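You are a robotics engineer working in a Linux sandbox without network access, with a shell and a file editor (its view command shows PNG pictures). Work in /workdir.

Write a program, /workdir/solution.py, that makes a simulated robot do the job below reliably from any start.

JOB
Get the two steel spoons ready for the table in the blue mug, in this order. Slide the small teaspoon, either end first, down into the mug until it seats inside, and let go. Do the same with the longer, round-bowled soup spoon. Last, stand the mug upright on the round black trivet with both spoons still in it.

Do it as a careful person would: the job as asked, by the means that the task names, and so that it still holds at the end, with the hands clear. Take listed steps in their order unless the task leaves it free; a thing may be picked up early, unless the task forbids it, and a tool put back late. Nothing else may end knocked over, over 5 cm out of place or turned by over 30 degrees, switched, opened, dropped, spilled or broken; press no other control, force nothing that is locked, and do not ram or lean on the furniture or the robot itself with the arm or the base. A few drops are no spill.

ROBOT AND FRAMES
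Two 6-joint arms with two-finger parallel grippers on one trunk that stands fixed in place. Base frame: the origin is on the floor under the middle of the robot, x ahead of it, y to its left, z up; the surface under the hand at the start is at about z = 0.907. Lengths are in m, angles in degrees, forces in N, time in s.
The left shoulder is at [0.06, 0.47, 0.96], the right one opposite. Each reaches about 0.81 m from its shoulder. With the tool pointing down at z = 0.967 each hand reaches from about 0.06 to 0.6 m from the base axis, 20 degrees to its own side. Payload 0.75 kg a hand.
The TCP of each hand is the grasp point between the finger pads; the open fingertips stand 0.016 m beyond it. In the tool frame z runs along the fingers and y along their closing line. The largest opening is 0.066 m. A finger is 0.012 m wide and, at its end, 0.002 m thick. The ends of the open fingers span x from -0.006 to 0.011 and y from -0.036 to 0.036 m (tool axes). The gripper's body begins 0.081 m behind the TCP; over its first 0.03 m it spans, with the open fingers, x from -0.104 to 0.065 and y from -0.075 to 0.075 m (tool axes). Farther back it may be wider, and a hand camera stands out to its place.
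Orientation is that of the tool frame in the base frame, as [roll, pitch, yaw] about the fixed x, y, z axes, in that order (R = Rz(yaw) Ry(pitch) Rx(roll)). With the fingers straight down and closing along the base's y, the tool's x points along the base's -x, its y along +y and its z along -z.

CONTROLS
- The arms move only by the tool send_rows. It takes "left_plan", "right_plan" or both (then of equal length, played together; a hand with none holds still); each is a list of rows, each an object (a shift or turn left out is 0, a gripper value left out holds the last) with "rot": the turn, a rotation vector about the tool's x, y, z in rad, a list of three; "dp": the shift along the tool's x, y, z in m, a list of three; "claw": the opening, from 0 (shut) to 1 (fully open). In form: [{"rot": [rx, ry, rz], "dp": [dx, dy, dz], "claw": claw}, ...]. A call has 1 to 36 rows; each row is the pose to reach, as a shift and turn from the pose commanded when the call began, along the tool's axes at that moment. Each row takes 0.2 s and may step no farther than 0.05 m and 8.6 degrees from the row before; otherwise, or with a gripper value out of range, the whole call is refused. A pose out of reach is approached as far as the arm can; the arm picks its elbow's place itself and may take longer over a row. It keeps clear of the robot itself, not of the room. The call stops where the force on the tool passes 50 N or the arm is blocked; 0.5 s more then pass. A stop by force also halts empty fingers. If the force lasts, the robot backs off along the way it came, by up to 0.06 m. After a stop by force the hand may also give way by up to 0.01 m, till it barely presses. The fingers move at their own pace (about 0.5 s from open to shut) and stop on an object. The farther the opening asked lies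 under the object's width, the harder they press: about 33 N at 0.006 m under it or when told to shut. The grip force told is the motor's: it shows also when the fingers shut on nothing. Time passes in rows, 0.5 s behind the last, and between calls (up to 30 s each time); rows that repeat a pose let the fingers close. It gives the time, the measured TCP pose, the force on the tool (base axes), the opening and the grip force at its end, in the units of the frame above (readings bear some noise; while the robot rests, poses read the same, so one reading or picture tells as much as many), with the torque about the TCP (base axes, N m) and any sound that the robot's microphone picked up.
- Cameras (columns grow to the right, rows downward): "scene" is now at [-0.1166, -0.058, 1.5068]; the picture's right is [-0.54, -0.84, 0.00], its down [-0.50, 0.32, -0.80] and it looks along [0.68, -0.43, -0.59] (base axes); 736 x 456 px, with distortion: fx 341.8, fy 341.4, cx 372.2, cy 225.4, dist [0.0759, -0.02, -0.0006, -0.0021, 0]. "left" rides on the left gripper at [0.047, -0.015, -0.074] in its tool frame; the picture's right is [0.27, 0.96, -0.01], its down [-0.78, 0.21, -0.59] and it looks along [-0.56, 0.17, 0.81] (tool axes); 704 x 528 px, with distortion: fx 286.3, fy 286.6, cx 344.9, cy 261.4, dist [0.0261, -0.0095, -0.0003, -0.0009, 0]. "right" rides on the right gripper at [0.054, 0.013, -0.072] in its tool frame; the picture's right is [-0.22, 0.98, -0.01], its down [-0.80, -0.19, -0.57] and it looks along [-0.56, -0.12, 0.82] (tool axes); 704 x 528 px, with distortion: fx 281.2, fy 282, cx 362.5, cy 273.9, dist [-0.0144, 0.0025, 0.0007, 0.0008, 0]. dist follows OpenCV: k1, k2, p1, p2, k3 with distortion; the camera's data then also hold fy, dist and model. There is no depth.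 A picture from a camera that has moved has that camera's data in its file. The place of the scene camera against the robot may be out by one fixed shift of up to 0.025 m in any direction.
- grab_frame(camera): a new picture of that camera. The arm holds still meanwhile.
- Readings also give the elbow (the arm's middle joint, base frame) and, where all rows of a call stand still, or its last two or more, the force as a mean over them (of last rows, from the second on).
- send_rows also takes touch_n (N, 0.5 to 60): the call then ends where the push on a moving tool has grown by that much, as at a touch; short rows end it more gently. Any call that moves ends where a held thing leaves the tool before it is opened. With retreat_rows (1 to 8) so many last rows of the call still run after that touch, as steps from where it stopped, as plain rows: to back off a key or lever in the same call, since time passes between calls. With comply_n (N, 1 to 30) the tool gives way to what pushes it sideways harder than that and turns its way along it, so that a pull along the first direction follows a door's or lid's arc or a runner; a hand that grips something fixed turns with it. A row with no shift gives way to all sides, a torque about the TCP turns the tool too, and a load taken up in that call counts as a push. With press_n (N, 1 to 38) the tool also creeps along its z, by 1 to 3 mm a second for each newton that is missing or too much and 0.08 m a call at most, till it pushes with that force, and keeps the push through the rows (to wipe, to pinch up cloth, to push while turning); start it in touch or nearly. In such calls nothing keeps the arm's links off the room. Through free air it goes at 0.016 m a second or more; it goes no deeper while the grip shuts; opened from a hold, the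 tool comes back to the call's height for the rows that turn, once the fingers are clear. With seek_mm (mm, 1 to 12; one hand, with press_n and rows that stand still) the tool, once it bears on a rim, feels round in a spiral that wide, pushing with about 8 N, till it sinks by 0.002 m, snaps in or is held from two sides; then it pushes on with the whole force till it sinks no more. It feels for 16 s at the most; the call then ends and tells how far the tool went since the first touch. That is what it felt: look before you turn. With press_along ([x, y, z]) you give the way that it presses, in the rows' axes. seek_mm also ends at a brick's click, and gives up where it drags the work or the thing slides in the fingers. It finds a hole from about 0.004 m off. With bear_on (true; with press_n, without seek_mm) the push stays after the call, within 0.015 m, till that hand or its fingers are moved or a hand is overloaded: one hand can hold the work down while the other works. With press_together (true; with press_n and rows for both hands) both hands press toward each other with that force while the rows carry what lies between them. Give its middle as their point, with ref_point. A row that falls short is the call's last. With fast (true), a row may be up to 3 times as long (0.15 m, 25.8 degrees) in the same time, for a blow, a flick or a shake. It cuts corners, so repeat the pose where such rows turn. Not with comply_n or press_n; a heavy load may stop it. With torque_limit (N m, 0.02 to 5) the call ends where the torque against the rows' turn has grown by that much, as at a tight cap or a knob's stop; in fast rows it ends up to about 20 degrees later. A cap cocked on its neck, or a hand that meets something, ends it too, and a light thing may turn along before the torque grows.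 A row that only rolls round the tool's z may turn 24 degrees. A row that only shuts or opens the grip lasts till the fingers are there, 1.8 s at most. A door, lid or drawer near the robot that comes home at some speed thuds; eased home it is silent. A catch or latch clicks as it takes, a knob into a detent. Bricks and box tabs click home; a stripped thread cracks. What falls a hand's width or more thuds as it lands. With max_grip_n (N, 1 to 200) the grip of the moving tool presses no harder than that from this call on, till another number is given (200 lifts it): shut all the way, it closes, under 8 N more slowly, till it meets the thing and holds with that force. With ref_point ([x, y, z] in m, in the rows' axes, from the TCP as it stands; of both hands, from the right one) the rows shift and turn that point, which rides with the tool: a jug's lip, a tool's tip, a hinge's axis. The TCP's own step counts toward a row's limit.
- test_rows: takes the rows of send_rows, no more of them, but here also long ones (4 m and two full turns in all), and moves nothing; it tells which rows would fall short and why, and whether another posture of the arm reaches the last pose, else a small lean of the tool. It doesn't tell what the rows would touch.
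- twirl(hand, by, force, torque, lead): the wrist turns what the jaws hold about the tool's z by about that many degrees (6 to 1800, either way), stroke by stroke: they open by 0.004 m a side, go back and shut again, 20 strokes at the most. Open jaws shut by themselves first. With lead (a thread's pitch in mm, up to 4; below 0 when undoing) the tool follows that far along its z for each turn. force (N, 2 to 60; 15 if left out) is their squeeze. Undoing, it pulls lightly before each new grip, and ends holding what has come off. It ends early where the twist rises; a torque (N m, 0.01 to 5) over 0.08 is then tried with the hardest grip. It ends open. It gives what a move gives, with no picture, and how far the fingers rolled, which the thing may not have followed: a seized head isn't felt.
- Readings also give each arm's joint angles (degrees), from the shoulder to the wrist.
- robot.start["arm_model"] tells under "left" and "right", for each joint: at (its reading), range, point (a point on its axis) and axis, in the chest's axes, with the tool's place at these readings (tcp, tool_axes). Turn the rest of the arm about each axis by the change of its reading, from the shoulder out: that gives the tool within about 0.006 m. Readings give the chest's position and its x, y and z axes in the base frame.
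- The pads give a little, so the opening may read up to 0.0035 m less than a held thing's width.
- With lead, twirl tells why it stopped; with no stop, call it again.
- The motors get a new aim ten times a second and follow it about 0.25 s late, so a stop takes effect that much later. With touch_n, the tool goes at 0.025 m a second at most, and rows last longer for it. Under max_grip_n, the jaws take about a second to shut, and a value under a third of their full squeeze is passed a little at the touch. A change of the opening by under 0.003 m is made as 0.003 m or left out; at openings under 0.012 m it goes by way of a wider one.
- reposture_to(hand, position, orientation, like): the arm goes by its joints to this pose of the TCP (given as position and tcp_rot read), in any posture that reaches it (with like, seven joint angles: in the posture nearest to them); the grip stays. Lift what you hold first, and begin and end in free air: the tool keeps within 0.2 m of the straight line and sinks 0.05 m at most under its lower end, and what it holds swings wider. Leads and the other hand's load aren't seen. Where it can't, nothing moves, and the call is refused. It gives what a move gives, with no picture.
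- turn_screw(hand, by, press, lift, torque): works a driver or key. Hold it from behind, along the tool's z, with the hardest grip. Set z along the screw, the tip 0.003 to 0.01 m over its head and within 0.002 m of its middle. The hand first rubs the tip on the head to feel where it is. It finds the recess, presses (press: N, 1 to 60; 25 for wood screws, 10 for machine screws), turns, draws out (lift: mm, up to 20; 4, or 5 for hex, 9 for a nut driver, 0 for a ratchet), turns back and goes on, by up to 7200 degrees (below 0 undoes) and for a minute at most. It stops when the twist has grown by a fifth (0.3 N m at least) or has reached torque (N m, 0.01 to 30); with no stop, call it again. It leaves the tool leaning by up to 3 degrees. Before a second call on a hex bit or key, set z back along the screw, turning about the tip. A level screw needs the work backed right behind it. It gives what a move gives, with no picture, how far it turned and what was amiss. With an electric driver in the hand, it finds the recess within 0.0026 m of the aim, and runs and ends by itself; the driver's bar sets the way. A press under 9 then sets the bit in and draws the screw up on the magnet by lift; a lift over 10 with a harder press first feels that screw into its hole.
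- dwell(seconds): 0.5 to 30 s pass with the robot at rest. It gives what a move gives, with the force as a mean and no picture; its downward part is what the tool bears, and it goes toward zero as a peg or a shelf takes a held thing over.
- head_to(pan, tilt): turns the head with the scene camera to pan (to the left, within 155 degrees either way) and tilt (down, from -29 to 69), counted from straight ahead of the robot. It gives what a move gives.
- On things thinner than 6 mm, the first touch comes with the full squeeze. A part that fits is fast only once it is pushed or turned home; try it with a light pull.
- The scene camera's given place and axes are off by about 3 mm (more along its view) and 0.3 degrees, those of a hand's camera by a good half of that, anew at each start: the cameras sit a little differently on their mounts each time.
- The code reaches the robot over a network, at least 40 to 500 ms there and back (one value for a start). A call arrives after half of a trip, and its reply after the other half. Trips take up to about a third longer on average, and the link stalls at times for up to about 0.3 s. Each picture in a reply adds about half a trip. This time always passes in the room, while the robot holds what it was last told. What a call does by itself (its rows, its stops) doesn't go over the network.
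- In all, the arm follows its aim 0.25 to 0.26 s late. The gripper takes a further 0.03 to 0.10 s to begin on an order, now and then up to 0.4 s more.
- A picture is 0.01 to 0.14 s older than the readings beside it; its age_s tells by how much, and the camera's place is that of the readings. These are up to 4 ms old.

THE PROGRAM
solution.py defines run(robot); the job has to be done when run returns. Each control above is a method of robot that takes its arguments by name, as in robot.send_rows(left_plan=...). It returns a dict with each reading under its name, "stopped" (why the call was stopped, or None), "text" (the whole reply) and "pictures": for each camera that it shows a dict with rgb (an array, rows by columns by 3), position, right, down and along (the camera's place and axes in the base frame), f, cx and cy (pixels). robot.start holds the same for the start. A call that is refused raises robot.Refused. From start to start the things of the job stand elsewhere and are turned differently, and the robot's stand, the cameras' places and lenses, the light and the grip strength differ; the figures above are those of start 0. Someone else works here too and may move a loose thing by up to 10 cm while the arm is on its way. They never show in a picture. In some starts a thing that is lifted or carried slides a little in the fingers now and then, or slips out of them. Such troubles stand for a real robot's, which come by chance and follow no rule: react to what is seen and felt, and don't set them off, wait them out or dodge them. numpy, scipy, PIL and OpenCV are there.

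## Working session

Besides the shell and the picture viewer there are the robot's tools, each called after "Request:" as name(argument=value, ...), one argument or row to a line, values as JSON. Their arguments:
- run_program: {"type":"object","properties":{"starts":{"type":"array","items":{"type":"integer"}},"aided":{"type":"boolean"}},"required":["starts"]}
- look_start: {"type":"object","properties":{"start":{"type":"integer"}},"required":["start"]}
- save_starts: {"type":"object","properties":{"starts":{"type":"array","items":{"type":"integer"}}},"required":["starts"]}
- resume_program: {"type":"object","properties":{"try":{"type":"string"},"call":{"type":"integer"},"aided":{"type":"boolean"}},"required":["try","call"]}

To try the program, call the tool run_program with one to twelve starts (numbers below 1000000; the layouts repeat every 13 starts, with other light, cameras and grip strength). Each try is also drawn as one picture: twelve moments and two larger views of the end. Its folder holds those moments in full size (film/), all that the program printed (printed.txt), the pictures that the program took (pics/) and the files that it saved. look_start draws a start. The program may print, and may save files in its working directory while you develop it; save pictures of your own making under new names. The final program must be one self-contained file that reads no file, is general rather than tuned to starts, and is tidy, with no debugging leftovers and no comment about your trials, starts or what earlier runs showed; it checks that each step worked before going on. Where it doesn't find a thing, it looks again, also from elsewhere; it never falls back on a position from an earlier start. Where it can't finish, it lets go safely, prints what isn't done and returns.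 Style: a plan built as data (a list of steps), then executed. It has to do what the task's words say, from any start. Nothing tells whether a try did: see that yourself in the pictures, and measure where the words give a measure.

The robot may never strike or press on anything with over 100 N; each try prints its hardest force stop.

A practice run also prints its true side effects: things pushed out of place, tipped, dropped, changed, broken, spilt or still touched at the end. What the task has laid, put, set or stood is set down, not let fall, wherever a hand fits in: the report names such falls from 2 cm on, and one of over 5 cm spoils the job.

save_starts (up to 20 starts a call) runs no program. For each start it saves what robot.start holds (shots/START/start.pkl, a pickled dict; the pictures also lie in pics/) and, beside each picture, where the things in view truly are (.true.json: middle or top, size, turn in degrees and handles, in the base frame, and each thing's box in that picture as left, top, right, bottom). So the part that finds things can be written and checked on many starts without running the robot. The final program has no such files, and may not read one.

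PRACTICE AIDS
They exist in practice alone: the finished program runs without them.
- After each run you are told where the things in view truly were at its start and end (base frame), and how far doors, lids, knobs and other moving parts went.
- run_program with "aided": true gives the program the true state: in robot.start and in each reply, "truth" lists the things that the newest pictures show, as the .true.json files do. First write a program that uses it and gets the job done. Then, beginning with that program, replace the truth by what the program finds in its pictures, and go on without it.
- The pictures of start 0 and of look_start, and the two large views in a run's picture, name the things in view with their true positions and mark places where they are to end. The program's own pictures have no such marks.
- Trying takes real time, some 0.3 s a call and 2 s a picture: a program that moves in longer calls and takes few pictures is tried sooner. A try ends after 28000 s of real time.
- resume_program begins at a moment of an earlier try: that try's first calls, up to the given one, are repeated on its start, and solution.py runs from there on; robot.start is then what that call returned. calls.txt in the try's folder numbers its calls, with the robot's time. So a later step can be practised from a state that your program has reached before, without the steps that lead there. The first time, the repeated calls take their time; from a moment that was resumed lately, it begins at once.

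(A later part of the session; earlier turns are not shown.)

```bash
cd /workdir; cat src/45_counter.py src/50_flat.py
```

```text
# ---------------------------------------------------------------------------------------------- the counter

def bare_counter(view, level):
    """The mask of pixels that show the bare counter top: wide, even patches of the work area's usual colour."""
    light = np.log(blurred(view.rgb, 1.2) + 12)
    middle = level_grid((0.36, -0.3), (0.62, 0.3), 0.01, level)
    middle = middle[view.sees(middle)]
    if len(middle) < 50:
        return np.zeros_like(view.free)
    shade = light - np.median(view.at(light, middle), axis=0)
    grey = shade.mean(axis=2)
    slope = np.hypot(*np.gradient(grey))
    busy = (abs(grey) > 0.6) | (np.ptp(shade, axis=2) > 0.25) | (slope > 0.022 + 2 * np.median(view.at(slope, middle)))
    busy = cv2.morphologyEx(busy.astype(np.uint8), cv2.MORPH_CLOSE, disc(3))
    specks = ndimage.label(busy)[0]
    patches = ndimage.label(((busy == 0) | (np.bincount(specks.ravel())[specks] < 60)) & (view.free > 0))[0]
    column, row = view.pixels(middle).astype(int).T
    common = np.nonzero(np.bincount(patches[row, column]) > 0.04 * len(middle))[0]
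    return np.isin(patches, common[common > 0]).astype(np.float32)


class Counter:
    """The counter's level and front edge, and the room that the other things on it take up."""

    LOW, HIGH, CELL, TALLEST = np.array([0.1, -1.0]), np.array([1.05, 1.0]), 0.01, 0.32

    def __init__(self, views, level, movable):
        """Carve the room above the counter wherever the views see bare counter through it.

        `movable` lists the places and radii of the job's own things, which are left out.
        """
        self.level = level
        ground = level_grid(self.LOW, self.HIGH, self.CELL, level)
        rises = np.arange(0, 0.5, self.CELL)
        room = ground[:, :, None] + (rises[rises < self.TALLEST, None] + 0.005) * UP
        bare, seen = 0, 0
        for view in views:
            pixels = view.pixels(room)
            bare, seen = bare + sampled(bare_counter(view, level), pixels), seen + sampled(view.free, pixels)
        empty = bare > np.maximum(0.25 * seen, 0.5)
        facing = abs(ground[0, :, 1]) < 0.4
        self.front = np.median(ground[empty[:, facing, 0].argmax(axis=0), 0, 0])
        heights = np.cumprod(~empty, axis=2).sum(axis=2) * self.CELL
        heights[(heights < 0.035) | (ground[..., 0] < self.front + 0.025)] = 0
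        for place, radius in movable:
            heights[length((ground - place)[..., :2]) < radius] = 0
        self.distances = (ndimage.distance_transform_edt(rises >= heights[..., None]) - 0.5) * self.CELL

    def clutter_gap(self, points):
        cells = (points - np.r_[self.LOW, self.level]) / self.CELL
        return ndimage.map_coordinates(self.distances, np.moveaxis(cells, -1, 0), order=1, mode="nearest")


# ---------------------------------------------------------------------------------------------- finding flat things

class TopView:
    """A view redrawn from straight above on a level plane, as the logarithm of its brightness."""

    def __init__(self, view, low, high, cell, z):
        self.eye, self.low, self.cell, self.z = view.place, low, cell, z
        self.points = level_grid(low, high, cell, z)
        self.grain = max(view.pixel_size(self.points.mean(axis=(0, 1))), cell)
        self.seen = view.sees(self.points).astype(np.float32)
        self.light = np.log(view.at(blurred(view.grey, 0.5), self.points) + 8)

    def at(self, image, points):
        on_plane = self.eye + (points - self.eye) * (self.z - self.eye[2]) / (points[..., 2:] - self.eye[2])
        return sampled(image, ((on_plane[..., :2] - self.low) / self.cell)[..., ::-1])

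    def smoothed(self, image, weight, width):
        return blurred(image * weight, width / self.cell) / (blurred(weight, width / self.cell) + 1e-6)

    def gleam(self):
        """From 0 to 1: how much brighter each spot is than the counter around it."""
        even = np.where(self.seen > 0, self.smoothed(self.light, self.seen, 0.004), 9).astype(np.float32)
        floor = cv2.morphologyEx(even, cv2.MORPH_OPEN, disc(0.033 / self.cell))
        counter = self.smoothed(self.light, self.seen * (even < floor + 0.3), 0.015)
        excess = ((np.exp(self.light - np.maximum(counter, floor)) - 1.1) * self.seen).astype(np.float32)
        return np.clip(excess / np.clip(0.7 * cv2.dilate(excess, disc(2 * self.grain / self.cell)), 0.5, 2), 0, 1)


def peaks(score, spacing, count):
    """Indices of the highest local maxima of a map."""
    rows, columns = np.nonzero((score == ndimage.maximum_filter(score, spacing)) & (score > 0))
    order = np.argsort(-score[rows, columns])[:count]
    return rows[order], columns[order]


def climbed(score, start, steps, rounds=20):
    """The parameters near `start` with the highest score, by a narrowing random search. `score` takes many at once."""
    chance = np.random.default_rng(0)
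    best, top = np.array(start, float), -np.inf
    for shrink in np.geomspace(1, 0.08, rounds):
        trials = np.vstack([best, best + shrink * np.array(steps) * chance.standard_normal((60, len(best)))])
        scores = score(trials)
        best, top = trials[scores.argmax()], scores.max()
    return best, top


@dataclass(frozen=True)
class SpoonKind:
    """A spoon's usual length, and its bowl's length and width as shares of that."""
    name: str
    usual_length: float
    bowl_length: float
    bowl_width: float

    def rise(self, back):
        """Height of the lying spoon's edge `back` from its tip, both as shares of its length."""
        along_handle = (back - self.bowl_length) / (1 - self.bowl_length)
        return np.interp(along_handle, [0, 0.12, 0.3, 0.55, 0.8], [0.076, 0.095, 0.076, 0.043, 0.006])

    def bowl(self, grown=0.0):
        """Points round the bowl, `grown` out from its edge, as (back, aside) in shares of the length."""
        angle = np.linspace(0.55, 2 * np.pi - 0.55, 20)
        return np.column_stack([self.bowl_length / 2 + (self.bowl_length / 2 + grown) * np.cos(angle),
                                (self.bowl_width / 2 + grown) * np.sin(angle)])

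    def handle(self, side, grown=0.0):
        """Points along the handle: `side` is 0 in its middle and -1 or 1 on its edges."""
        back = np.linspace(self.bowl_length + 0.06, 0.96, 21)
        return np.column_stack([back, side * (np.interp(back, [0.48, 0.87], [0.018, 0.033]) + grown)])

    def outline(self):
        end = [(0.985, -0.024), (0.997, -0.012), (1, 0), (0.997, 0.012), (0.985, 0.024)]
        return np.vstack([self.bowl(), self.handle(-1), end, self.handle(1)[::-1]])

    def solid(self, shape):
        """Points of a shape from the spot under the tip, with x toward the tip and z up, in shares of the length."""
        back, aside = np.asarray(shape, float).T
        return np.column_stack([-back, aside, self.rise(back)])


TEASPOON = SpoonKind("teaspoon", 0.139, 0.32, 0.205)
SOUP_SPOON = SpoonKind("soup spoon", 0.177, 0.27, 0.257)
SPOONS = (TEASPOON, SOUP_SPOON)


@dataclass
class Spoon:
    """A lying spoon: `tip` is on the surface under the bowl's end, and `yaw` points from the handle to the bowl."""
    kind: SpoonKind
    tip: np.ndarray
    yaw: float
    length: float
    likeness: float = 0.0

    def under(self, back):
        return self.tip - back * heading(self.yaw)

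    @property
    def middle(self):
        return self.under(self.length / 2)


class SpoonFinder:
    """Matches the shape of a lying spoon to what gleams on the counter between two corners of a view.

    A pose is the x and y of the bowl's middle, the yaw and the length.
    """

    def __init__(self, view, level, low, high, cell):
        self.view, self.level = view, level
        self.top = TopView(view, low, high, cell, level + 0.009)
        self.gleam = self.top.gleam()
        self.slopes = np.dstack(np.gradient(blurred(np.log(view.grey + 8), 1.5))[::-1])

    def points(self, kind, poses, shape):
        bowls = np.column_stack([poses[:, :2], np.full(len(poses), self.level)])
        return carried(bowls, turn("z", poses[:, 2]), poses[:, 3, None, None] * (kind.solid(shape) + [kind.bowl_length / 2, 0, 0]))

    def likeness(self, kind, poses, slack=0.0):
        """How well spoons at these poses match, to within `slack`; 1 at best."""
        top, margin = self.top, (0.001 + 1.5 * self.top.grain + slack) / kind.usual_length
        inside, outside = cv2.dilate(self.gleam, disc(slack / top.cell)), self.gleam

        def lit(image, shape, parts=1):
            points = self.points(kind, poses, shape).reshape(len(poses), parts, -1, 3)
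            return seen_mean(top.at(image, points), top.at(top.seen, points) > 0.99, 0.4 if image is inside else 0.1)

        stem = (lit(inside, kind.handle(-0.5), 3) + lit(inside, kind.handle(0.5), 3)) / 2 - np.maximum(
            lit(outside, kind.handle(-1, margin), 3), lit(outside, kind.handle(1, margin), 3))
        bowl = (lit(inside, np.vstack([kind.bowl(-0.012), kind.bowl(-0.04)]))
                - lit(outside, np.vstack([kind.bowl(0.6 * margin), kind.bowl(margin + 0.02)])))
        end = (lit(inside, [(1 - margin * k, 0) for k in (0.3, 0.8, 1.5)])
               - lit(outside, [(1 + margin * k, 0) for k in (0.3, 0.8, 1.5)]))
        odd_size = np.maximum(abs(poses[:, 3] / kind.usual_length - 1) - 0.1, 0)
        return (0.35 * stem.mean(axis=1) + 0.35 * bowl[:, 0] + 0.1 * end[:, 0]
                + 0.2 * np.hstack([stem, bowl]).min(axis=1) - 3 * odd_size)

    def sharpness(self, kind, poses):
        """How well the outlines of spoons at these poses follow the picture's edges; 1 at best."""
        pixels = self.view.pixels(self.points(kind, poses, kind.outline()))
        along, slope = unit(np.gradient(pixels, axis=1)), sampled(self.slopes, pixels)
        inward = slope[..., 0] * along[..., 1] - slope[..., 1] * along[..., 0]
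        edge = (np.maximum(inward, -0.3 * inward) - abs((slope * along).sum(axis=-1))) / (length(slope) + 0.04)
        return seen_mean(edge, sampled(self.view.free, pixels) > 0.99)

    def spoon(self, kind, pose, likeness):
        x, y, yaw, size = pose
        return Spoon(kind, np.array([x, y, self.level]) + size * kind.bowl_length / 2 * heading(yaw), wrapped(yaw), size, likeness)

    def fitted(self, kind, pose):
        return self.spoon(kind, *climbed(lambda poses: self.likeness(kind, poses), pose, [0.004, 0.004, 0.05, 0.008]))

    def candidates(self):
        """Everything that may be a spoon and has bare counter beside its handle."""
        top = self.top
        bare = self.view.at(bare_counter(self.view, self.level), top.points)
        blobs = (top.smoothed(self.gleam, top.seen, 0.011) - top.smoothed(self.gleam, top.seen, 0.028) - 0.05) * top.seen
        bowls = top.points[peaks(blobs * (blurred(bare, 0.04 / top.cell) > 0.25), int(0.02 / top.cell), 40)]
        which, yaws = every_mix(np.arange(len(bowls)), np.arange(120) * 3 * DEG)
        found = []
        for kind in SPOONS if len(bowls) else ():
            poses = np.column_stack([bowls[which, :2], yaws, np.full(len(yaws), kind.usual_length)])
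            beside = top.at(bare, self.points(kind, poses, np.vstack([kind.handle(-1, 0.13), kind.handle(1, 0.13)])))
            scores = (self.likeness(kind, poses, 0.005) * (beside.mean(axis=1) > 0.35)).reshape(len(bowls), -1)
            found += [self.fitted(kind, poses[k * 120 + scores[k].argmax()])
                      for k in np.argsort(-scores.max(axis=1))[:4] if scores[k].max() > 0.35]
        return found


def find_spoons(views, level, also_seen=()):
    """The likeliest lying spoon of each kind that the views show, or that has just been seen in others."""
    found = [spoon for view in views for spoon in SpoonFinder(view, level, WORK_LOW, WORK_HIGH, 0.0018).candidates()]
    spoons = {}
    for spoon in sorted([*found, *also_seen], key=lambda spoon: -spoon.likeness):
        taken = any(length(spoon.middle - other.middle) < 0.05 and abs(np.sin(spoon.yaw - other.yaw)) < 0.35
                    for other in spoons.values())
        if spoon.likeness > 0.6 and not taken:
            spoons.setdefault(spoon.kind, spoon)
    return spoons


def refit_spoon(view, spoon):
    """The spoon as a view from close by shows it, near where it was known to lie."""
    kind = spoon.kind
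    finder = SpoonFinder(view, spoon.tip[2], spoon.middle[:2] - 0.15, spoon.middle[:2] + 0.15, 0.001)
    known = np.r_[spoon.under(spoon.length * kind.bowl_length / 2)[:2], spoon.yaw, spoon.length]

    def score(poses, slack=0.0):
        return ((finder.likeness(kind, poses, slack) + (0 if slack else 2 * finder.sharpness(kind, poses))) / 2
                - 0.01 * (((poses - known) / [0.012, 0.012, 0.1, 1])**2).sum(axis=1))

    rough, _ = climbed(lambda poses: score(poses, 0.004), known, [0.012, 0.012, 0.1, 0])
    fits = [climbed(score, pose, [0.003, 0.003, 0.03, 0]) for pose in (known, rough, rough + [0, 0, 0.04, 0], rough - [0, 0, 0.04, 0])]
    return finder.spoon(kind, *max(fits, key=lambda fit: fit[1]))


@dataclass
class Trivet:
    top: np.ndarray
    radius: float
    likeness: float = 0.0

    HEIGHT = 0.018


def trivet_pattern(radius, yaw, cell):
    """A ring with seven bars from above: iron light, gaps dark."""
    half = int(1.15 * radius / cell)
    x, y = np.mgrid[-half:half + 1, -half:half + 1] * cell
    out = np.hypot(x, y) / radius
    bars = np.cos(2 * np.pi * (x * np.cos(yaw) + y * np.sin(yaw)) / (0.225 * radius))
    return blurred(np.where(out < 0.89, bars - 0.3, 0.6 * (out < 1)), 0.7)


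def find_trivet(view, level, low=WORK_LOW, high=WORK_HIGH):
    """The trivet between two corners."""
    top = TopView(view, low - 0.11, high + 0.11, 0.0025, level + Trivet.HEIGHT)
    if top.seen.sum() < 1000:
        return None
    pale = top.light > np.percentile(top.light[top.seen > 0], 35) + 0.8
    dark = top.seen * (cv2.dilate(pale.astype(np.uint8), disc(3)) == 0)
    relief = (np.clip(top.light - top.smoothed(top.light, dark, 0.025), -0.25, 0.25) * dark).astype(np.float32)
    best = Trivet(None, 0.0)
    for radius in np.arange(0.076, 0.106, 0.003):
        area = np.ones_like(trivet_pattern(radius, 0, top.cell))
        strength = np.sqrt(np.maximum(cv2.matchTemplate(relief**2, area, cv2.TM_CCORR), 0) + 0.002 * area.size)
        for yaw in np.arange(36) * 5 * DEG:
            pattern = trivet_pattern(radius, yaw, top.cell)
            score = cv2.matchTemplate(relief, pattern / np.linalg.norm(pattern), cv2.TM_CCORR) / strength
            if score.max() > best.likeness:
                row, column = np.array(np.unravel_index(score.argmax(), score.shape)) + len(pattern) // 2
                best = Trivet(top.points[row, column], radius, score.max())
    return best if best.likeness > 0.35 else None
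```

```bash
cd /workdir; cat dev/rec.py dev/lib.py dev/ev.py dev/tr.py dev/sk.py dev/acc.py dev/ed.py build.sh; cat runs/018_start12/notes.txt | cut -c1-220 | head -120
```

```text
# ---- development recorder
import pickle as _pk, traceback as _tb, time as _time
_real_run = run
class _Rec:
    def __init__(s, robot):
        s._r = robot; s.start = robot.start; s.Refused = robot.Refused; s.log = []; s.truth = {}
        s._note('start', {}, robot.start)
    def _note(s, name, kw, r):
        d = {k: v for k, v in r.items() if k not in ('pictures', 'text')}
        d['pictures'] = {c: {k: v for k, v in p.items() if k != 'rgb'} for c, p in r.get('pictures', {}).items()}
        d['tail'] = r.get('text', '').split('head pan')[-1][22:]
        for t in r.get('truth') or []: s.truth[t['name']] = t
        if 'truth' in d: d['truth'] = [t for t in d['truth'] if t['name'] in ('mug', 'trivet', 'teaspoon', 'soup spoon')]
        where = '/'.join(f.name for f in _tb.extract_stack() if f.filename == _real_run.__code__.co_filename and f.name not in ('run', 'call', 'f', '_note', 'send'))
        s.log.append((name, kw, d, where))
    def __getattr__(s, name):
        def f(**kw):
            r = getattr(s._r, name)(**kw); s._note(name, kw, r); return r
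        return f
_REC = None
_NOTES = []
def note(*a):
    import re
    t = ' '.join(str(x) for x in a)
    t = re.sub(r"SpoonKind\(name='(\w+)[^)]*\)", r'\1', t); t = re.sub(r'np\.(float64|int64|float32)|array|dict_values', '', t); t = re.sub(r'(\.\d{3})\d+', r'\1', t)
    _NOTES.append((len(_REC.log), (t,)))
_KEPT = []
def _plain(o):
    import dataclasses, copy
    if dataclasses.is_dataclass(o): return {'_c': type(o).__name__, **{f.name: _plain(getattr(o, f.name)) for f in dataclasses.fields(o) if f.name != 'counter'}}
    if isinstance(o, dict): return {'_d': [(_plain(k), _plain(v)) for k, v in o.items()]}
    return copy.deepcopy(o)
def keep(tag, job, *more):
    _KEPT.append(dict(n=len(_REC.log) - 1, tag=tag, scene=_plain(job.scene), offsets={h: a.offsets.copy() for h, a in job.arms.items()}, shift=job.head_shift.copy(), more=[_plain(m) for m in more]))
def run(robot):
    global _REC
    np.set_printoptions(precision=4, suppress=True, linewidth=200)
    _REC = _Rec(robot)
    try:
        _real_run(_REC)
    finally:
        _pk.dump(_REC.log, open('log.pkl', 'wb'))
        _pk.dump(_KEPT, open('kept.pkl', 'wb'))
        with open('notes.txt', 'w') as f:
            for n, a in _NOTES: print(n - 1, *a, file=f)
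import sys,glob,pickle,os,json,types
sys.path.insert(0,'/workdir/dev')
import numpy as np, cv2
from mont import mont
np.set_printoptions(precision=3,suppress=True,linewidth=200)
def load_src():
    m=types.ModuleType('sol'); sys.modules['sol']=m
    src=''.join(open(f).read() for f in sorted(glob.glob('/workdir/src/*.py')))
    open('/tmp/sol_all.py','w').write(src)
    exec(compile(src,'/tmp/sol_all.py','exec'),m.__dict__); return m
S=load_src()
def load(run):
    """log entries (name,kw,reply,where,readings); pictures get 'file'"""
    L=pickle.load(open(run+'/log.pkl','rb')); files={c:sorted(glob.glob(f'{run}/pics/*_{c}.png'),key=lambda f:int(os.path.basename(f).split('_')[0])) for c in('left','right','scene')}
    out=[]; rd={}
    for name,kw,r,where in L:
        for c,p in r['pictures'].items(): p['file']=files[c].pop(0) if files[c] else None
        rd={**rd,**r}; out.append((name,kw,r,where,rd))
    return out
def pic(p): return {**p,'rgb':cv2.imread(p['file'])[...,::-1].copy()}
class FakeLink:
    def __init__(s,rd): s.readings=rd
def truth0(st):
    T={t['name']:t for t in json.load(open(f'/workdir/shots/{st%13}/pics/000_scene.true.json'))['things']}
    return T
def mugc(t):
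    y=np.radians(t['yaw']); L,W,H=t['size']; c=np.array(t['centre'])-np.array([np.cos(y),np.sin(y),0])*(L-W)/2; c[2]=t['foot_top_z'][0]; return c
def startno(run): return int(run.rstrip('/').split('start')[-1].split('_')[0])
def unplain(o):
    if isinstance(o,dict) and '_c' in o: return getattr(S,o['_c'])(**({'counter':None} if o['_c']=='Scene' else {}),**{k:unplain(v) for k,v in o.items() if k!='_c' and k in getattr(S,o['_c']).__dataclass_fields__}) if o['_c']!='SpoonKind' else {'teaspoon':S.TEASPOON,'soup spoon':S.SOUP_SPOON}[o['name']]
    if isinstance(o,dict) and '_d' in o: return {unplain(k):unplain(v) for k,v in o['_d']}
    return o
class Run:
    def __init__(s,run):
        s.dir=run if run.startswith('/') else '/workdir/runs/'+run; s.name=os.path.basename(s.dir); s.L=load(s.dir)
        s.K=pickle.load(open(s.dir+'/kept.pkl','rb'))
        for k in s.K: k['scene']=unplain(k['scene']); k['more']=[unplain(m) for m in k['more']]
        s.link=FakeLink(s.L[0][4]); s.link.robot=types.SimpleNamespace(start={'pictures':{c:pic(p) for c,p in s.L[0][2]['pictures'].items()}})
        s.arms={h:S.Arm(s.link,h) for h in S.SIDE}; s.cams={h:S.HandCamera(a) for h,a in s.arms.items()}
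        if s.K:
            for h,a in s.arms.items(): a.offsets=s.K[0]['offsets'][h]
    def at(s,n): s.link.readings=s.L[n][4]; return s
    def truth(s,n,name,fresh=False):
        for m in range(n%len(s.L),-1,-1):
            for t in s.L[m][2].get('truth') or []:
                if t['name']==name: return t
            if fresh: return None
    def cam(s,n): return next(iter(s.L[n][2]['pictures']),None)
    def view(s,n):
        s.at(n); c=s.cam(n); p=pic(s.L[n][2]['pictures'][c])
        if c!='scene': return s.cams[c].view_of(p)
        v=S.View(p)
        if s.K: v.place+=s.K[0]['shift']
        return v
    def tags(s,tag): return [k for k in s.K if k['tag']==tag]
    def after(s,n):
        out=[]
        while n+1<len(s.L) and s.L[n+1][0]=='grab_frame': n+=1; out.append(n)
        return out
def runs(*pats): return [Run(r) for p in pats for r in sorted(glob.glob('/workdir/runs/'+p+('' if 'start' in p else '_*')),key=startno) if os.path.exists(r+'/kept.pkl')]
def bgr(v): return (255*(v.rgb[...,::-1]/255)**0.75).astype(np.uint8).copy()
def crop(v,c,half,size=200,im=None,pts=()):
    u=v.pixels(np.array(c,float)); r=half/v.pixel_size(np.array(c,float)); k=2*r/size
    o=cv2.warpAffine(bgr(v) if im is None else im,np.array([[k,0,u[0]-r],[0,k,u[1]-r]]),(size,size),flags=cv2.WARP_INVERSE_MAP|cv2.INTER_CUBIC)
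    for P,col in pts:
        for q in (v.pixels(np.array(P).reshape(-1,3))-(u-r))/k: cv2.circle(o,(int(round(q[0])),int(round(q[1]))),1,col,-1)
    return o
"""moves of things that the hand did not make, and slips in the hand"""
from lib import *
def events(R):
    last={}; out=[]
    for n,(nm,kw,r,w,rd) in enumerate(R.L):
        R.at(n); poses={h:a.pose for h,a in R.arms.items()}
        for t in r.get('truth') or []:
            c=np.array(t['centre']); held=None
            for h,(p,rot) in poses.items():
                if 0.0012<rd[h+'_grip_width']<0.016 and np.linalg.norm(c-p)<0.1 and (('mug' in w.replace('watch_mug',''))==(t['name']=='mug')): held=h
            loc=(c-poses[held][0])@poses[held][1] if held else None
            if t['name'] in last:
                c0,h0,l0,t0,n0=last[t['name']]
                if held and h0==held:
                    if np.linalg.norm(loc-l0)>0.006 and np.linalg.norm(c-c0)>0.002: out.append(f"{n} {w.split('/')[-3:][0]}: {t['name']} slid {((loc-l0)*1000).round()} ")
                elif np.linalg.norm(c-c0)>0.009 and not (t['tilt']>40 and t0['tilt']>40 and 'mug' in w):
                    out.append(f"{n0}-{n} {'/'.join(w.split('/')[-3:-1])}: {t['name']} {'LEFT' if h0 else 'moved'} {((c-c0)*1000).round()} yaw {t0['yaw']:.0f}>{t['yaw']:.0f} tilt {t0['tilt']}>{t['tilt']}")
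            last[t['name']]=(c,held,loc,t,n)
        if r.get('stopped'): out.append(f"{n} {'/'.join(w.split('/')[-3:-1])}: {r['stopped'][:70]}")
    return out
if __name__=='__main__':
    for R in runs(*sys.argv[1:]):
        print(R.name); [print('   ',e) for e in events(R)]
from lib import *
def trace(R,a,b,name):
    for n in range(a,min(b,len(R.L))):
        nm,kw,r,w,rd=R.L[n]
        if nm!='send_rows': continue
        h='left' if 'left_plan' in kw else 'right'; R.at(n); p,rot=R.arms[h].pose; t=R.truth(n,name,True)
        print(n,w.split('/')[-3:][0][:10],len(kw[h+'_plan']),'%.0f'%rd['clock'],(p*1000).round().astype(int),'tilt%.1f'%np.degrees(np.arccos(-rot[2,2])),'w%.1f'%(rd[h+'_grip_width']*1000),t and ((np.array(t['centre'])*1000).round().astype(int).tolist(),round(t['foot_top_z'][0]*1000),t['yaw'],t.get('tilt')),r['stopped'] or '',r['tail'][:60].strip())
if __name__=='__main__':
    trace(Run(sys.argv[1]),int(sys.argv[2]),int(sys.argv[3]),sys.argv[4])
from lib import *
for R in runs(*sys.argv[2:]):
    line=''
    for n,(nm,kw,r,w,rd) in enumerate(R.L):
        h='left' if 'left_plan' in kw else 'right'
        if ('sink' in w or w.endswith('move_mug/slide/follow')) and sys.argv[1] in w:
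            if not line: line=f"{R.name[9:]} {n} r{np.linalg.norm((np.array(rd[h+'_position'])-S.shoulder(h))[:2]):.2f} F{R.L[n-1][4][h+'_contact_force'][2]:.0f}:"
            line+=f" {(R.L[n-1][4][h+'_position'][2]-rd[h+'_position'][2])*1000:.1f}/{rd[h+'_contact_force'][2]:.0f}"
        elif line: print(line); line=''
from lib import *
mm=lambda v:str((np.array(v)*1000).round().astype(int).tolist()).replace(' ','')
def mugerr(m,t): return m.foot-mugc(t)
if __name__=='__main__':
  for R in runs(*sys.argv[1:]):
    k=R.tags('observe')[0]; t=R.truth(k['n'],'mug'); sc=k['scene']; o=R.tags('observe')[0]
    line=f"{R.name[4:]:9s} mug{mm(mugerr(sc.mug,t))} h{np.degrees(S.wrapped(sc.mug.handle-np.radians(t['yaw']))):.0f} triv{mm((sc.trivet.top-R.truth(k['n'],'trivet')['centre'])[:2])} "+' '.join(c[0]+(mm(mugerr(m,t)[:2]) if m else '-') for c,m in o['more'][0].items())
    for n,(nm,kw,r,w,rd) in enumerate(R.L):
        for h in S.SIDE:
            if kw.get(h+'_plan',[{}])[0].get('claw')==0 and 'pick_up' in w:
                p,rot=R.at(n).arms[h].pose; t=min((R.truth(n,x) for x in('teaspoon','soup spoon')),key=lambda t:np.linalg.norm(p-t['centre']))
                y=np.radians(t['yaw']); d=p-t['centre']
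                line+=f"\n      {n} {h[0]} {t['name'][:3]} lat{d@S.heading(y+np.pi/2)*1000:.0f} back{(t['size'][0]/2-d@S.heading(y))*1000:.0f}/{t['size'][0]*1000:.0f} z{(p[2]-R.truth(0,'mug')['foot_top_z'][0])*1000:.0f} dyaw{np.degrees(np.arcsin(rot[:,1]@S.heading(y))):.0f} tilt{R.truth(n-2,t['name'])['tilt']}>{t['tilt']}>{R.truth(n+1,t['name'])['tilt']} w{rd[h+'_grip_width']*1000:.1f} F{rd[h+'_grip_force']:.0f}"
        for k in R.tags('over')+R.tags('seated'):
            if k['n']==n:
                sp,g,lean,sl=k['more']; t=R.truth(n,sp.kind.name); tm=R.truth(n,'mug'); p,rot=R.at(n).arms[g.hand].pose
                bel=p+rot@g.axes.T@(np.array([-sp.length/2,0,0.05*sp.length])-g.offset(sp))
                e=((np.array(t['centre'])-mugc(tm))-(bel-k['scene'].mug.foot))@S.turn('z',lean)
                line+=f" | {k['tag']} {mm(e)} low{(t['foot_top_z'][0]-tm['foot_top_z'][k['tag']=='over'])*1000:.0f}"+(f" bel{g.back*1000:.0f}/{sp.length*1000:.0f} t{np.degrees(g.tilt):.0f} tilt{t['tilt']}({90-np.degrees(sl):.0f}) w{rd[g.hand+'_grip_width']*1000:.1f}" if k['tag']=='over' else '')
    print(line)
def edit(name,*pairs):
    p='/workdir/src/'+name; s=open(p).read()
    for a,b in zip(pairs[::2],pairs[1::2]):
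        if isinstance(a,tuple):
            assert s.count(a[0])==1,(s.count(a[0]),a[0]); i=s.index(a[0]); j=s.index(a[1],i+1) if a[1] else len(s); s=s[:i]+b+s[j:]
        else:
            assert s.count(a)==1,(s.count(a),a); s=s.replace(a,b)
    open(p,'w').write(s)
#!/bin/sh
cd /workdir
if [ "$1" = final ]; then cat src/*.py | grep -v '#DEV$' > solution.py; else cat src/*.py dev/rec.py > solution.py; fi
python3 -m py_compile solution.py && wc -l solution.py; rm -rf __pycache__
0 STEP find the mug, the trivet and both spoons
69 observe Mug(foot=([0.433, 0.064, 0.92  ]), radius=(0.037), height=(0.101), handle=(2.094)) [ 0.61  -0.125  0.938] ([Spoon(kind=teaspoon, tip=([0.584, 0.259, 0.92  ]), yaw=(2.334), length=(0.130), likeness=(0.841)), Sp
69 STEP lay the teaspoon ready to hand
69 fetch 0.153 SpoonGrip(hand='left', back=(0.078), tilt=(-0.436), roll=(3.141), skew=(0.087))
71 refit Spoon(kind=teaspoon, tip=([0.585, 0.259, 0.92  ]), yaw=(2.336), length=(0.130), likeness=(0.610))
75 refit Spoon(kind=teaspoon, tip=([0.584, 0.259, 0.92  ]), yaw=(2.343), length=(0.130), likeness=(0.592))
89 level -0.003
94 last Spoon(kind=teaspoon, tip=([0.587, 0.258, 0.917 ]), yaw=(2.334), length=(0.130), likeness=(0.487))
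127 observe Mug(foot=([0.433, 0.064, 0.92  ]), radius=(0.037), height=(0.101), handle=(2.094)) [ 0.61  -0.125  0.938] ([Spoon(kind=teaspoon, tip=([0.487, 0.344, 0.92  ]), yaw=(1.559), length=(0.132), likeness=(0.841)), S
127 STEP seat the teaspoon in the mug
127 grip 4.813 SpoonGrip(hand='left', back=(0.101), tilt=(0.349), roll=(0.0), skew=(0.0))
129 refit Spoon(kind=teaspoon, tip=([0.493, 0.347, 0.92  ]), yaw=(1.571), length=(0.132), likeness=(0.595))
131 refit Spoon(kind=teaspoon, tip=([0.493, 0.346, 0.92  ]), yaw=(1.567), length=(0.132), likeness=(0.554))
145 level -0.000
148 last Spoon(kind=teaspoon, tip=([0.492, 0.346, 0.919]), yaw=(1.571), length=(0.132), likeness=(0.528))
149 TROUBLE the teaspoon is not firmly in the fingers
160 observe Mug(foot=([0.433, 0.064, 0.92  ]), radius=(0.037), height=(0.101), handle=(2.094)) [ 0.61  -0.125  0.938] ([Spoon(kind=teaspoon, tip=([0.488, 0.344, 0.92  ]), yaw=(1.549), length=(0.130), likeness=(0.850)), S
160 STEP lay the teaspoon ready to hand
160 fetch 0.0 SpoonGrip(hand='left', back=(0.058), tilt=(-0.436), roll=(0.0), skew=(0.0))
162 refit Spoon(kind=teaspoon, tip=([0.493, 0.347 , 0.92  ]), yaw=(1.567), length=(0.130), likeness=(0.611))
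164 refit Spoon(kind=teaspoon, tip=([0.494, 0.347, 0.92 ]), yaw=(1.567), length=(0.130), likeness=(0.619))
176 level -0.004
182 last Spoon(kind=teaspoon, tip=([0.493, 0.352 , 0.915]), yaw=(1.566), length=(0.130), likeness=(0.524))
213 observe Mug(foot=([0.433, 0.064, 0.92  ]), radius=(0.037), height=(0.101), handle=(2.094)) [ 0.61  -0.125  0.938] ([Spoon(kind=teaspoon, tip=([0.483, 0.338, 0.92  ]), yaw=(1.580), length=(0.132), likeness=(0.835)), S
213 STEP seat the teaspoon in the mug
213 grip 3.783 SpoonGrip(hand='left', back=(0.101), tilt=(0.349), roll=(0.0), skew=(0.0))
215 refit Spoon(kind=teaspoon, tip=([0.488, 0.340, 0.92  ]), yaw=(1.591), length=(0.132), likeness=(0.564))
217 refit Spoon(kind=teaspoon, tip=([0.489, 0.340, 0.92  ]), yaw=(1.585), length=(0.132), likeness=(0.560))
230 level 0.000
233 last Spoon(kind=teaspoon, tip=([0.488, 0.340, 0.920]), yaw=(1.596), length=(0.132), likeness=(0.493))
234 TROUBLE the teaspoon is not firmly in the fingers
245 observe Mug(foot=([0.433, 0.064, 0.92  ]), radius=(0.037), height=(0.101), handle=(2.094)) [ 0.61  -0.125  0.938] ([Spoon(kind=teaspoon, tip=([0.483 , 0.337, 0.92  ]), yaw=(1.582), length=(0.131), likeness=(0.832)), 
245 STEP lay the teaspoon ready to hand
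245 fetch 0.0 SpoonGrip(hand='left', back=(0.059), tilt=(-0.436), roll=(0.0), skew=(0.0))
247 refit Spoon(kind=teaspoon, tip=([0.489, 0.339, 0.92  ]), yaw=(1.589), length=(0.131), likeness=(0.606))
249 refit Spoon(kind=teaspoon, tip=([0.489, 0.339, 0.92  ]), yaw=(1.585), length=(0.131), likeness=(0.639))
260 level -0.004
266 last Spoon(kind=teaspoon, tip=([0.488, 0.344, 0.915]), yaw=(1.586), length=(0.131), likeness=(0.521))
298 observe Mug(foot=([0.433, 0.064, 0.92  ]), radius=(0.037), height=(0.101), handle=(2.094)) [ 0.61  -0.125  0.938] ([Spoon(kind=teaspoon, tip=([0.485 , 0.337, 0.92  ]), yaw=(1.586), length=(0.132), likeness=(0.818)), 
298 STEP seat the teaspoon in the mug
298 grip 4.753 SpoonGrip(hand='left', back=(0.101), tilt=(0.349), roll=(0.0), skew=(0.0))
300 refit Spoon(kind=teaspoon, tip=([0.490, 0.339, 0.92  ]), yaw=(1.590), length=(0.132), likeness=(0.585))
305 refit Spoon(kind=teaspoon, tip=([0.49  , 0.339, 0.92  ]), yaw=(1.595), length=(0.132), likeness=(0.550))
318 level -0.000
321 last Spoon(kind=teaspoon, tip=([0.489, 0.339, 0.919]), yaw=(1.601), length=(0.132), likeness=(0.540))
322 TROUBLE the teaspoon is not firmly in the fingers
333 observe Mug(foot=([0.433, 0.064, 0.92  ]), radius=(0.037), height=(0.101), handle=(2.094)) [ 0.61  -0.125  0.938] ([Spoon(kind=teaspoon, tip=([0.484, 0.337, 0.92  ]), yaw=(1.590), length=(0.131), likeness=(0.835)), S
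333 STEP lay the teaspoon ready to hand
333 fetch 0.0 SpoonGrip(hand='left', back=(0.059), tilt=(-0.436), roll=(0.0), skew=(0.0))
335 refit Spoon(kind=teaspoon, tip=([0.491 , 0.340, 0.92  ]), yaw=(1.594), length=(0.131), likeness=(0.598))
337 refit Spoon(kind=teaspoon, tip=([0.491, 0.339, 0.92  ]), yaw=(1.586), length=(0.131), likeness=(0.568))
349 level -0.004
355 last Spoon(kind=teaspoon, tip=([0.491 , 0.343, 0.915]), yaw=(1.589), length=(0.131), likeness=(0.482))
386 observe Mug(foot=([0.433, 0.064, 0.92  ]), radius=(0.037), height=(0.101), handle=(2.094)) [ 0.61  -0.125  0.938] ([Spoon(kind=teaspoon, tip=([0.484, 0.338 , 0.92  ]), yaw=(1.592), length=(0.130), likeness=(0.824)), 
386 STEP lay the teaspoon ready to hand
386 fetch 0.0 SpoonGrip(hand='left', back=(0.058), tilt=(-0.436), roll=(0.0), skew=(0.0))
388 refit Spoon(kind=teaspoon, tip=([0.491, 0.340, 0.92  ]), yaw=(1.589), length=(0.130), likeness=(0.586))
390 refit Spoon(kind=teaspoon, tip=([0.491, 0.340, 0.92  ]), yaw=(1.595), length=(0.130), likeness=(0.588))
403 level -0.004
409 last Spoon(kind=teaspoon, tip=([0.490, 0.345, 0.915]), yaw=(1.595), length=(0.130), likeness=(0.503))
412 TROUBLE the teaspoon is not firmly in the fingers
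421 observe Mug(foot=([0.433, 0.064, 0.92  ]), radius=(0.037), height=(0.101), handle=(2.094)) [ 0.61  -0.125  0.938] ([Spoon(kind=teaspoon, tip=([0.479, 0.328, 0.92  ]), yaw=(1.618), length=(0.132), likeness=(0.762)), S
421 STEP seat the teaspoon in the mug
421 grip 4.076 SpoonGrip(hand='left', back=(0.101), tilt=(0.349), roll=(0.0), skew=(0.0))
423 refit Spoon(kind=teaspoon, tip=([0.486 , 0.331, 0.92  ]), yaw=(1.616), length=(0.132), likeness=(0.480))
426 refit Spoon(kind=teaspoon, tip=([0.485, 0.330, 0.92  ]), yaw=(1.632), length=(0.132), likeness=(0.421))
438 level -0.000
441 last Spoon(kind=teaspoon, tip=([0.484, 0.332, 0.919]), yaw=(1.631), length=(0.132), likeness=(0.399))
442 TROUBLE the teaspoon is not firmly in the fingers
453 observe Mug(foot=([0.433, 0.064, 0.92  ]), radius=(0.037), height=(0.101), handle=(2.094)) [ 0.61  -0.125  0.938] ([Spoon(kind=teaspoon, tip=([0.484, 0.328, 0.92  ]), yaw=(1.600), length=(0.130), likeness=(0.749)), S
453 STEP lay the teaspoon ready to hand
453 fetch 0.0 SpoonGrip(hand='left', back=(0.058), tilt=(-0.436), roll=(0.0), skew=(0.0))
455 refit Spoon(kind=teaspoon, tip=([0.491, 0.331, 0.92  ]), yaw=(1.608), length=(0.130), likeness=(0.610))
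458 refit Spoon(kind=teaspoon, tip=([0.491, 0.330, 0.92  ]), yaw=(1.605), length=(0.130), likeness=(0.542))
471 level -0.005
476 last Spoon(kind=teaspoon, tip=([0.493, 0.334, 0.915 ]), yaw=(1.573), length=(0.130), likeness=(0.493))
508 observe Mug(foot=([0.433, 0.064, 0.92  ]), radius=(0.037), height=(0.101), handle=(2.094)) [ 0.61  -0.125  0.938] ([Spoon(kind=soup, tip=([ 0.386, -0.249,  0.92  ]), yaw=(-1.537), length=(0.168), likeness=(0.755)), S
508 STEP seat the teaspoon in the mug
508 grip 7.023 SpoonGrip(hand='left', back=(0.101), tilt=(0.349), roll=(0.0), skew=(0.0))
510 refit Spoon(kind=teaspoon, tip=([0.491, 0.340, 0.92  ]), yaw=(1.594), length=(0.130), likeness=(0.519))
514 refit Spoon(kind=teaspoon, tip=([0.493, 0.340, 0.92  ]), yaw=(1.568), length=(0.130), likeness=(0.480))
527 level -0.001
530 last Spoon(kind=teaspoon, tip=([0.491, 0.344, 0.918]), yaw=(1.589), length=(0.130), likeness=(0.430))
531 TROUBLE the teaspoon is not firmly in the fingers
542 observe Mug(foot=([0.433, 0.064, 0.92  ]), radius=(0.037), height=(0.101), handle=(2.094)) [ 0.61  -0.125  0.938] ([Spoon(kind=teaspoon, tip=([0.501 , 0.344, 0.92  ]), yaw=(1.577), length=(0.131), likeness=(0.842)), 
542 STEP seat the teaspoon in the mug
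542 grip 4.986 SpoonGrip(hand='left', back=(0.101), tilt=(0.349), roll=(0.0), skew=(0.0))
544 refit Spoon(kind=teaspoon, tip=([0.508, 0.346, 0.92  ]), yaw=(1.591), length=(0.131), likeness=(0.601))
547 refit Spoon(kind=teaspoon, tip=([0.507, 0.346, 0.92  ]), yaw=(1.581), length=(0.131), likeness=(0.564))
560 level -0.001
563 last Spoon(kind=teaspoon, tip=([0.506, 0.348, 0.919 ]), yaw=(1.583), length=(0.131), likeness=(0.521))
564 TROUBLE the teaspoon is not firmly in the fingers
575 observe Mug(foot=([0.433, 0.064, 0.92  ]), radius=(0.037), height=(0.101), handle=(2.094)) [ 0.61  -0.125  0.938] ([Spoon(kind=teaspoon, tip=([0.502, 0.344, 0.92  ]), yaw=(1.584), length=(0.131), likeness=(0.830)), S
575 STEP seat the teaspoon in the mug
575 grip 6.041 SpoonGrip(hand='left', back=(0.101), tilt=(0.349), roll=(0.0), skew=(0.0))
577 refit Spoon(kind=teaspoon, tip=([0.509, 0.346, 0.92  ]), yaw=(1.602), length=(0.131), likeness=(0.596))
580 refit Spoon(kind=teaspoon, tip=([0.507, 0.346, 0.92  ]), yaw=(1.598), length=(0.131), likeness=(0.581))
593 level -0.001
596 last Spoon(kind=teaspoon, tip=([0.507, 0.348, 0.918]), yaw=(1.592), length=(0.131), likeness=(0.544))
598 TROUBLE stopped in row 4 (left hand): the held thing left the tool; the commanded pose is now the measured one
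605 observe Mug(foot=([0.433, 0.064, 0.92  ]), radius=(0.037), height=(0.101), handle=(2.094)) [ 0.61  -0.125  0.938] ([Spoon(kind=soup, tip=([ 0.389, -0.242,  0.92  ]), yaw=(-1.543), length=(0.164), likeness=(0.736)), S
605 STEP seat the teaspoon in the mug
605 grip 7.960 SpoonGrip(hand='left', back=(0.101), tilt=(0.174), roll=(0.0), skew=(0.0))
607 refit Spoon(kind=teaspoon, tip=([0.511, 0.327, 0.92  ]), yaw=(1.596), length=(0.130), likeness=(0.537))
610 refit Spoon(kind=teaspoon, tip=([0.513, 0.328 , 0.92  ]), yaw=(1.561), length=(0.130), likeness=(0.516))
622 level -0.001
625 last Spoon(kind=teaspoon, tip=([0.512, 0.329, 0.918]), yaw=(1.576), length=(0.130), likeness=(0.445))
626 TROUBLE the teaspoon is not firmly in the fingers
637 observe Mug(foot=([0.433, 0.064, 0.92  ]), radius=(0.037), height=(0.101), handle=(2.094)) [ 0.61  -0.125  0.938] ([Spoon(kind=soup, tip=([ 0.385, -0.247,  0.92  ]), yaw=(-1.551), length=(0.167), likeness=(0.775)), S
```

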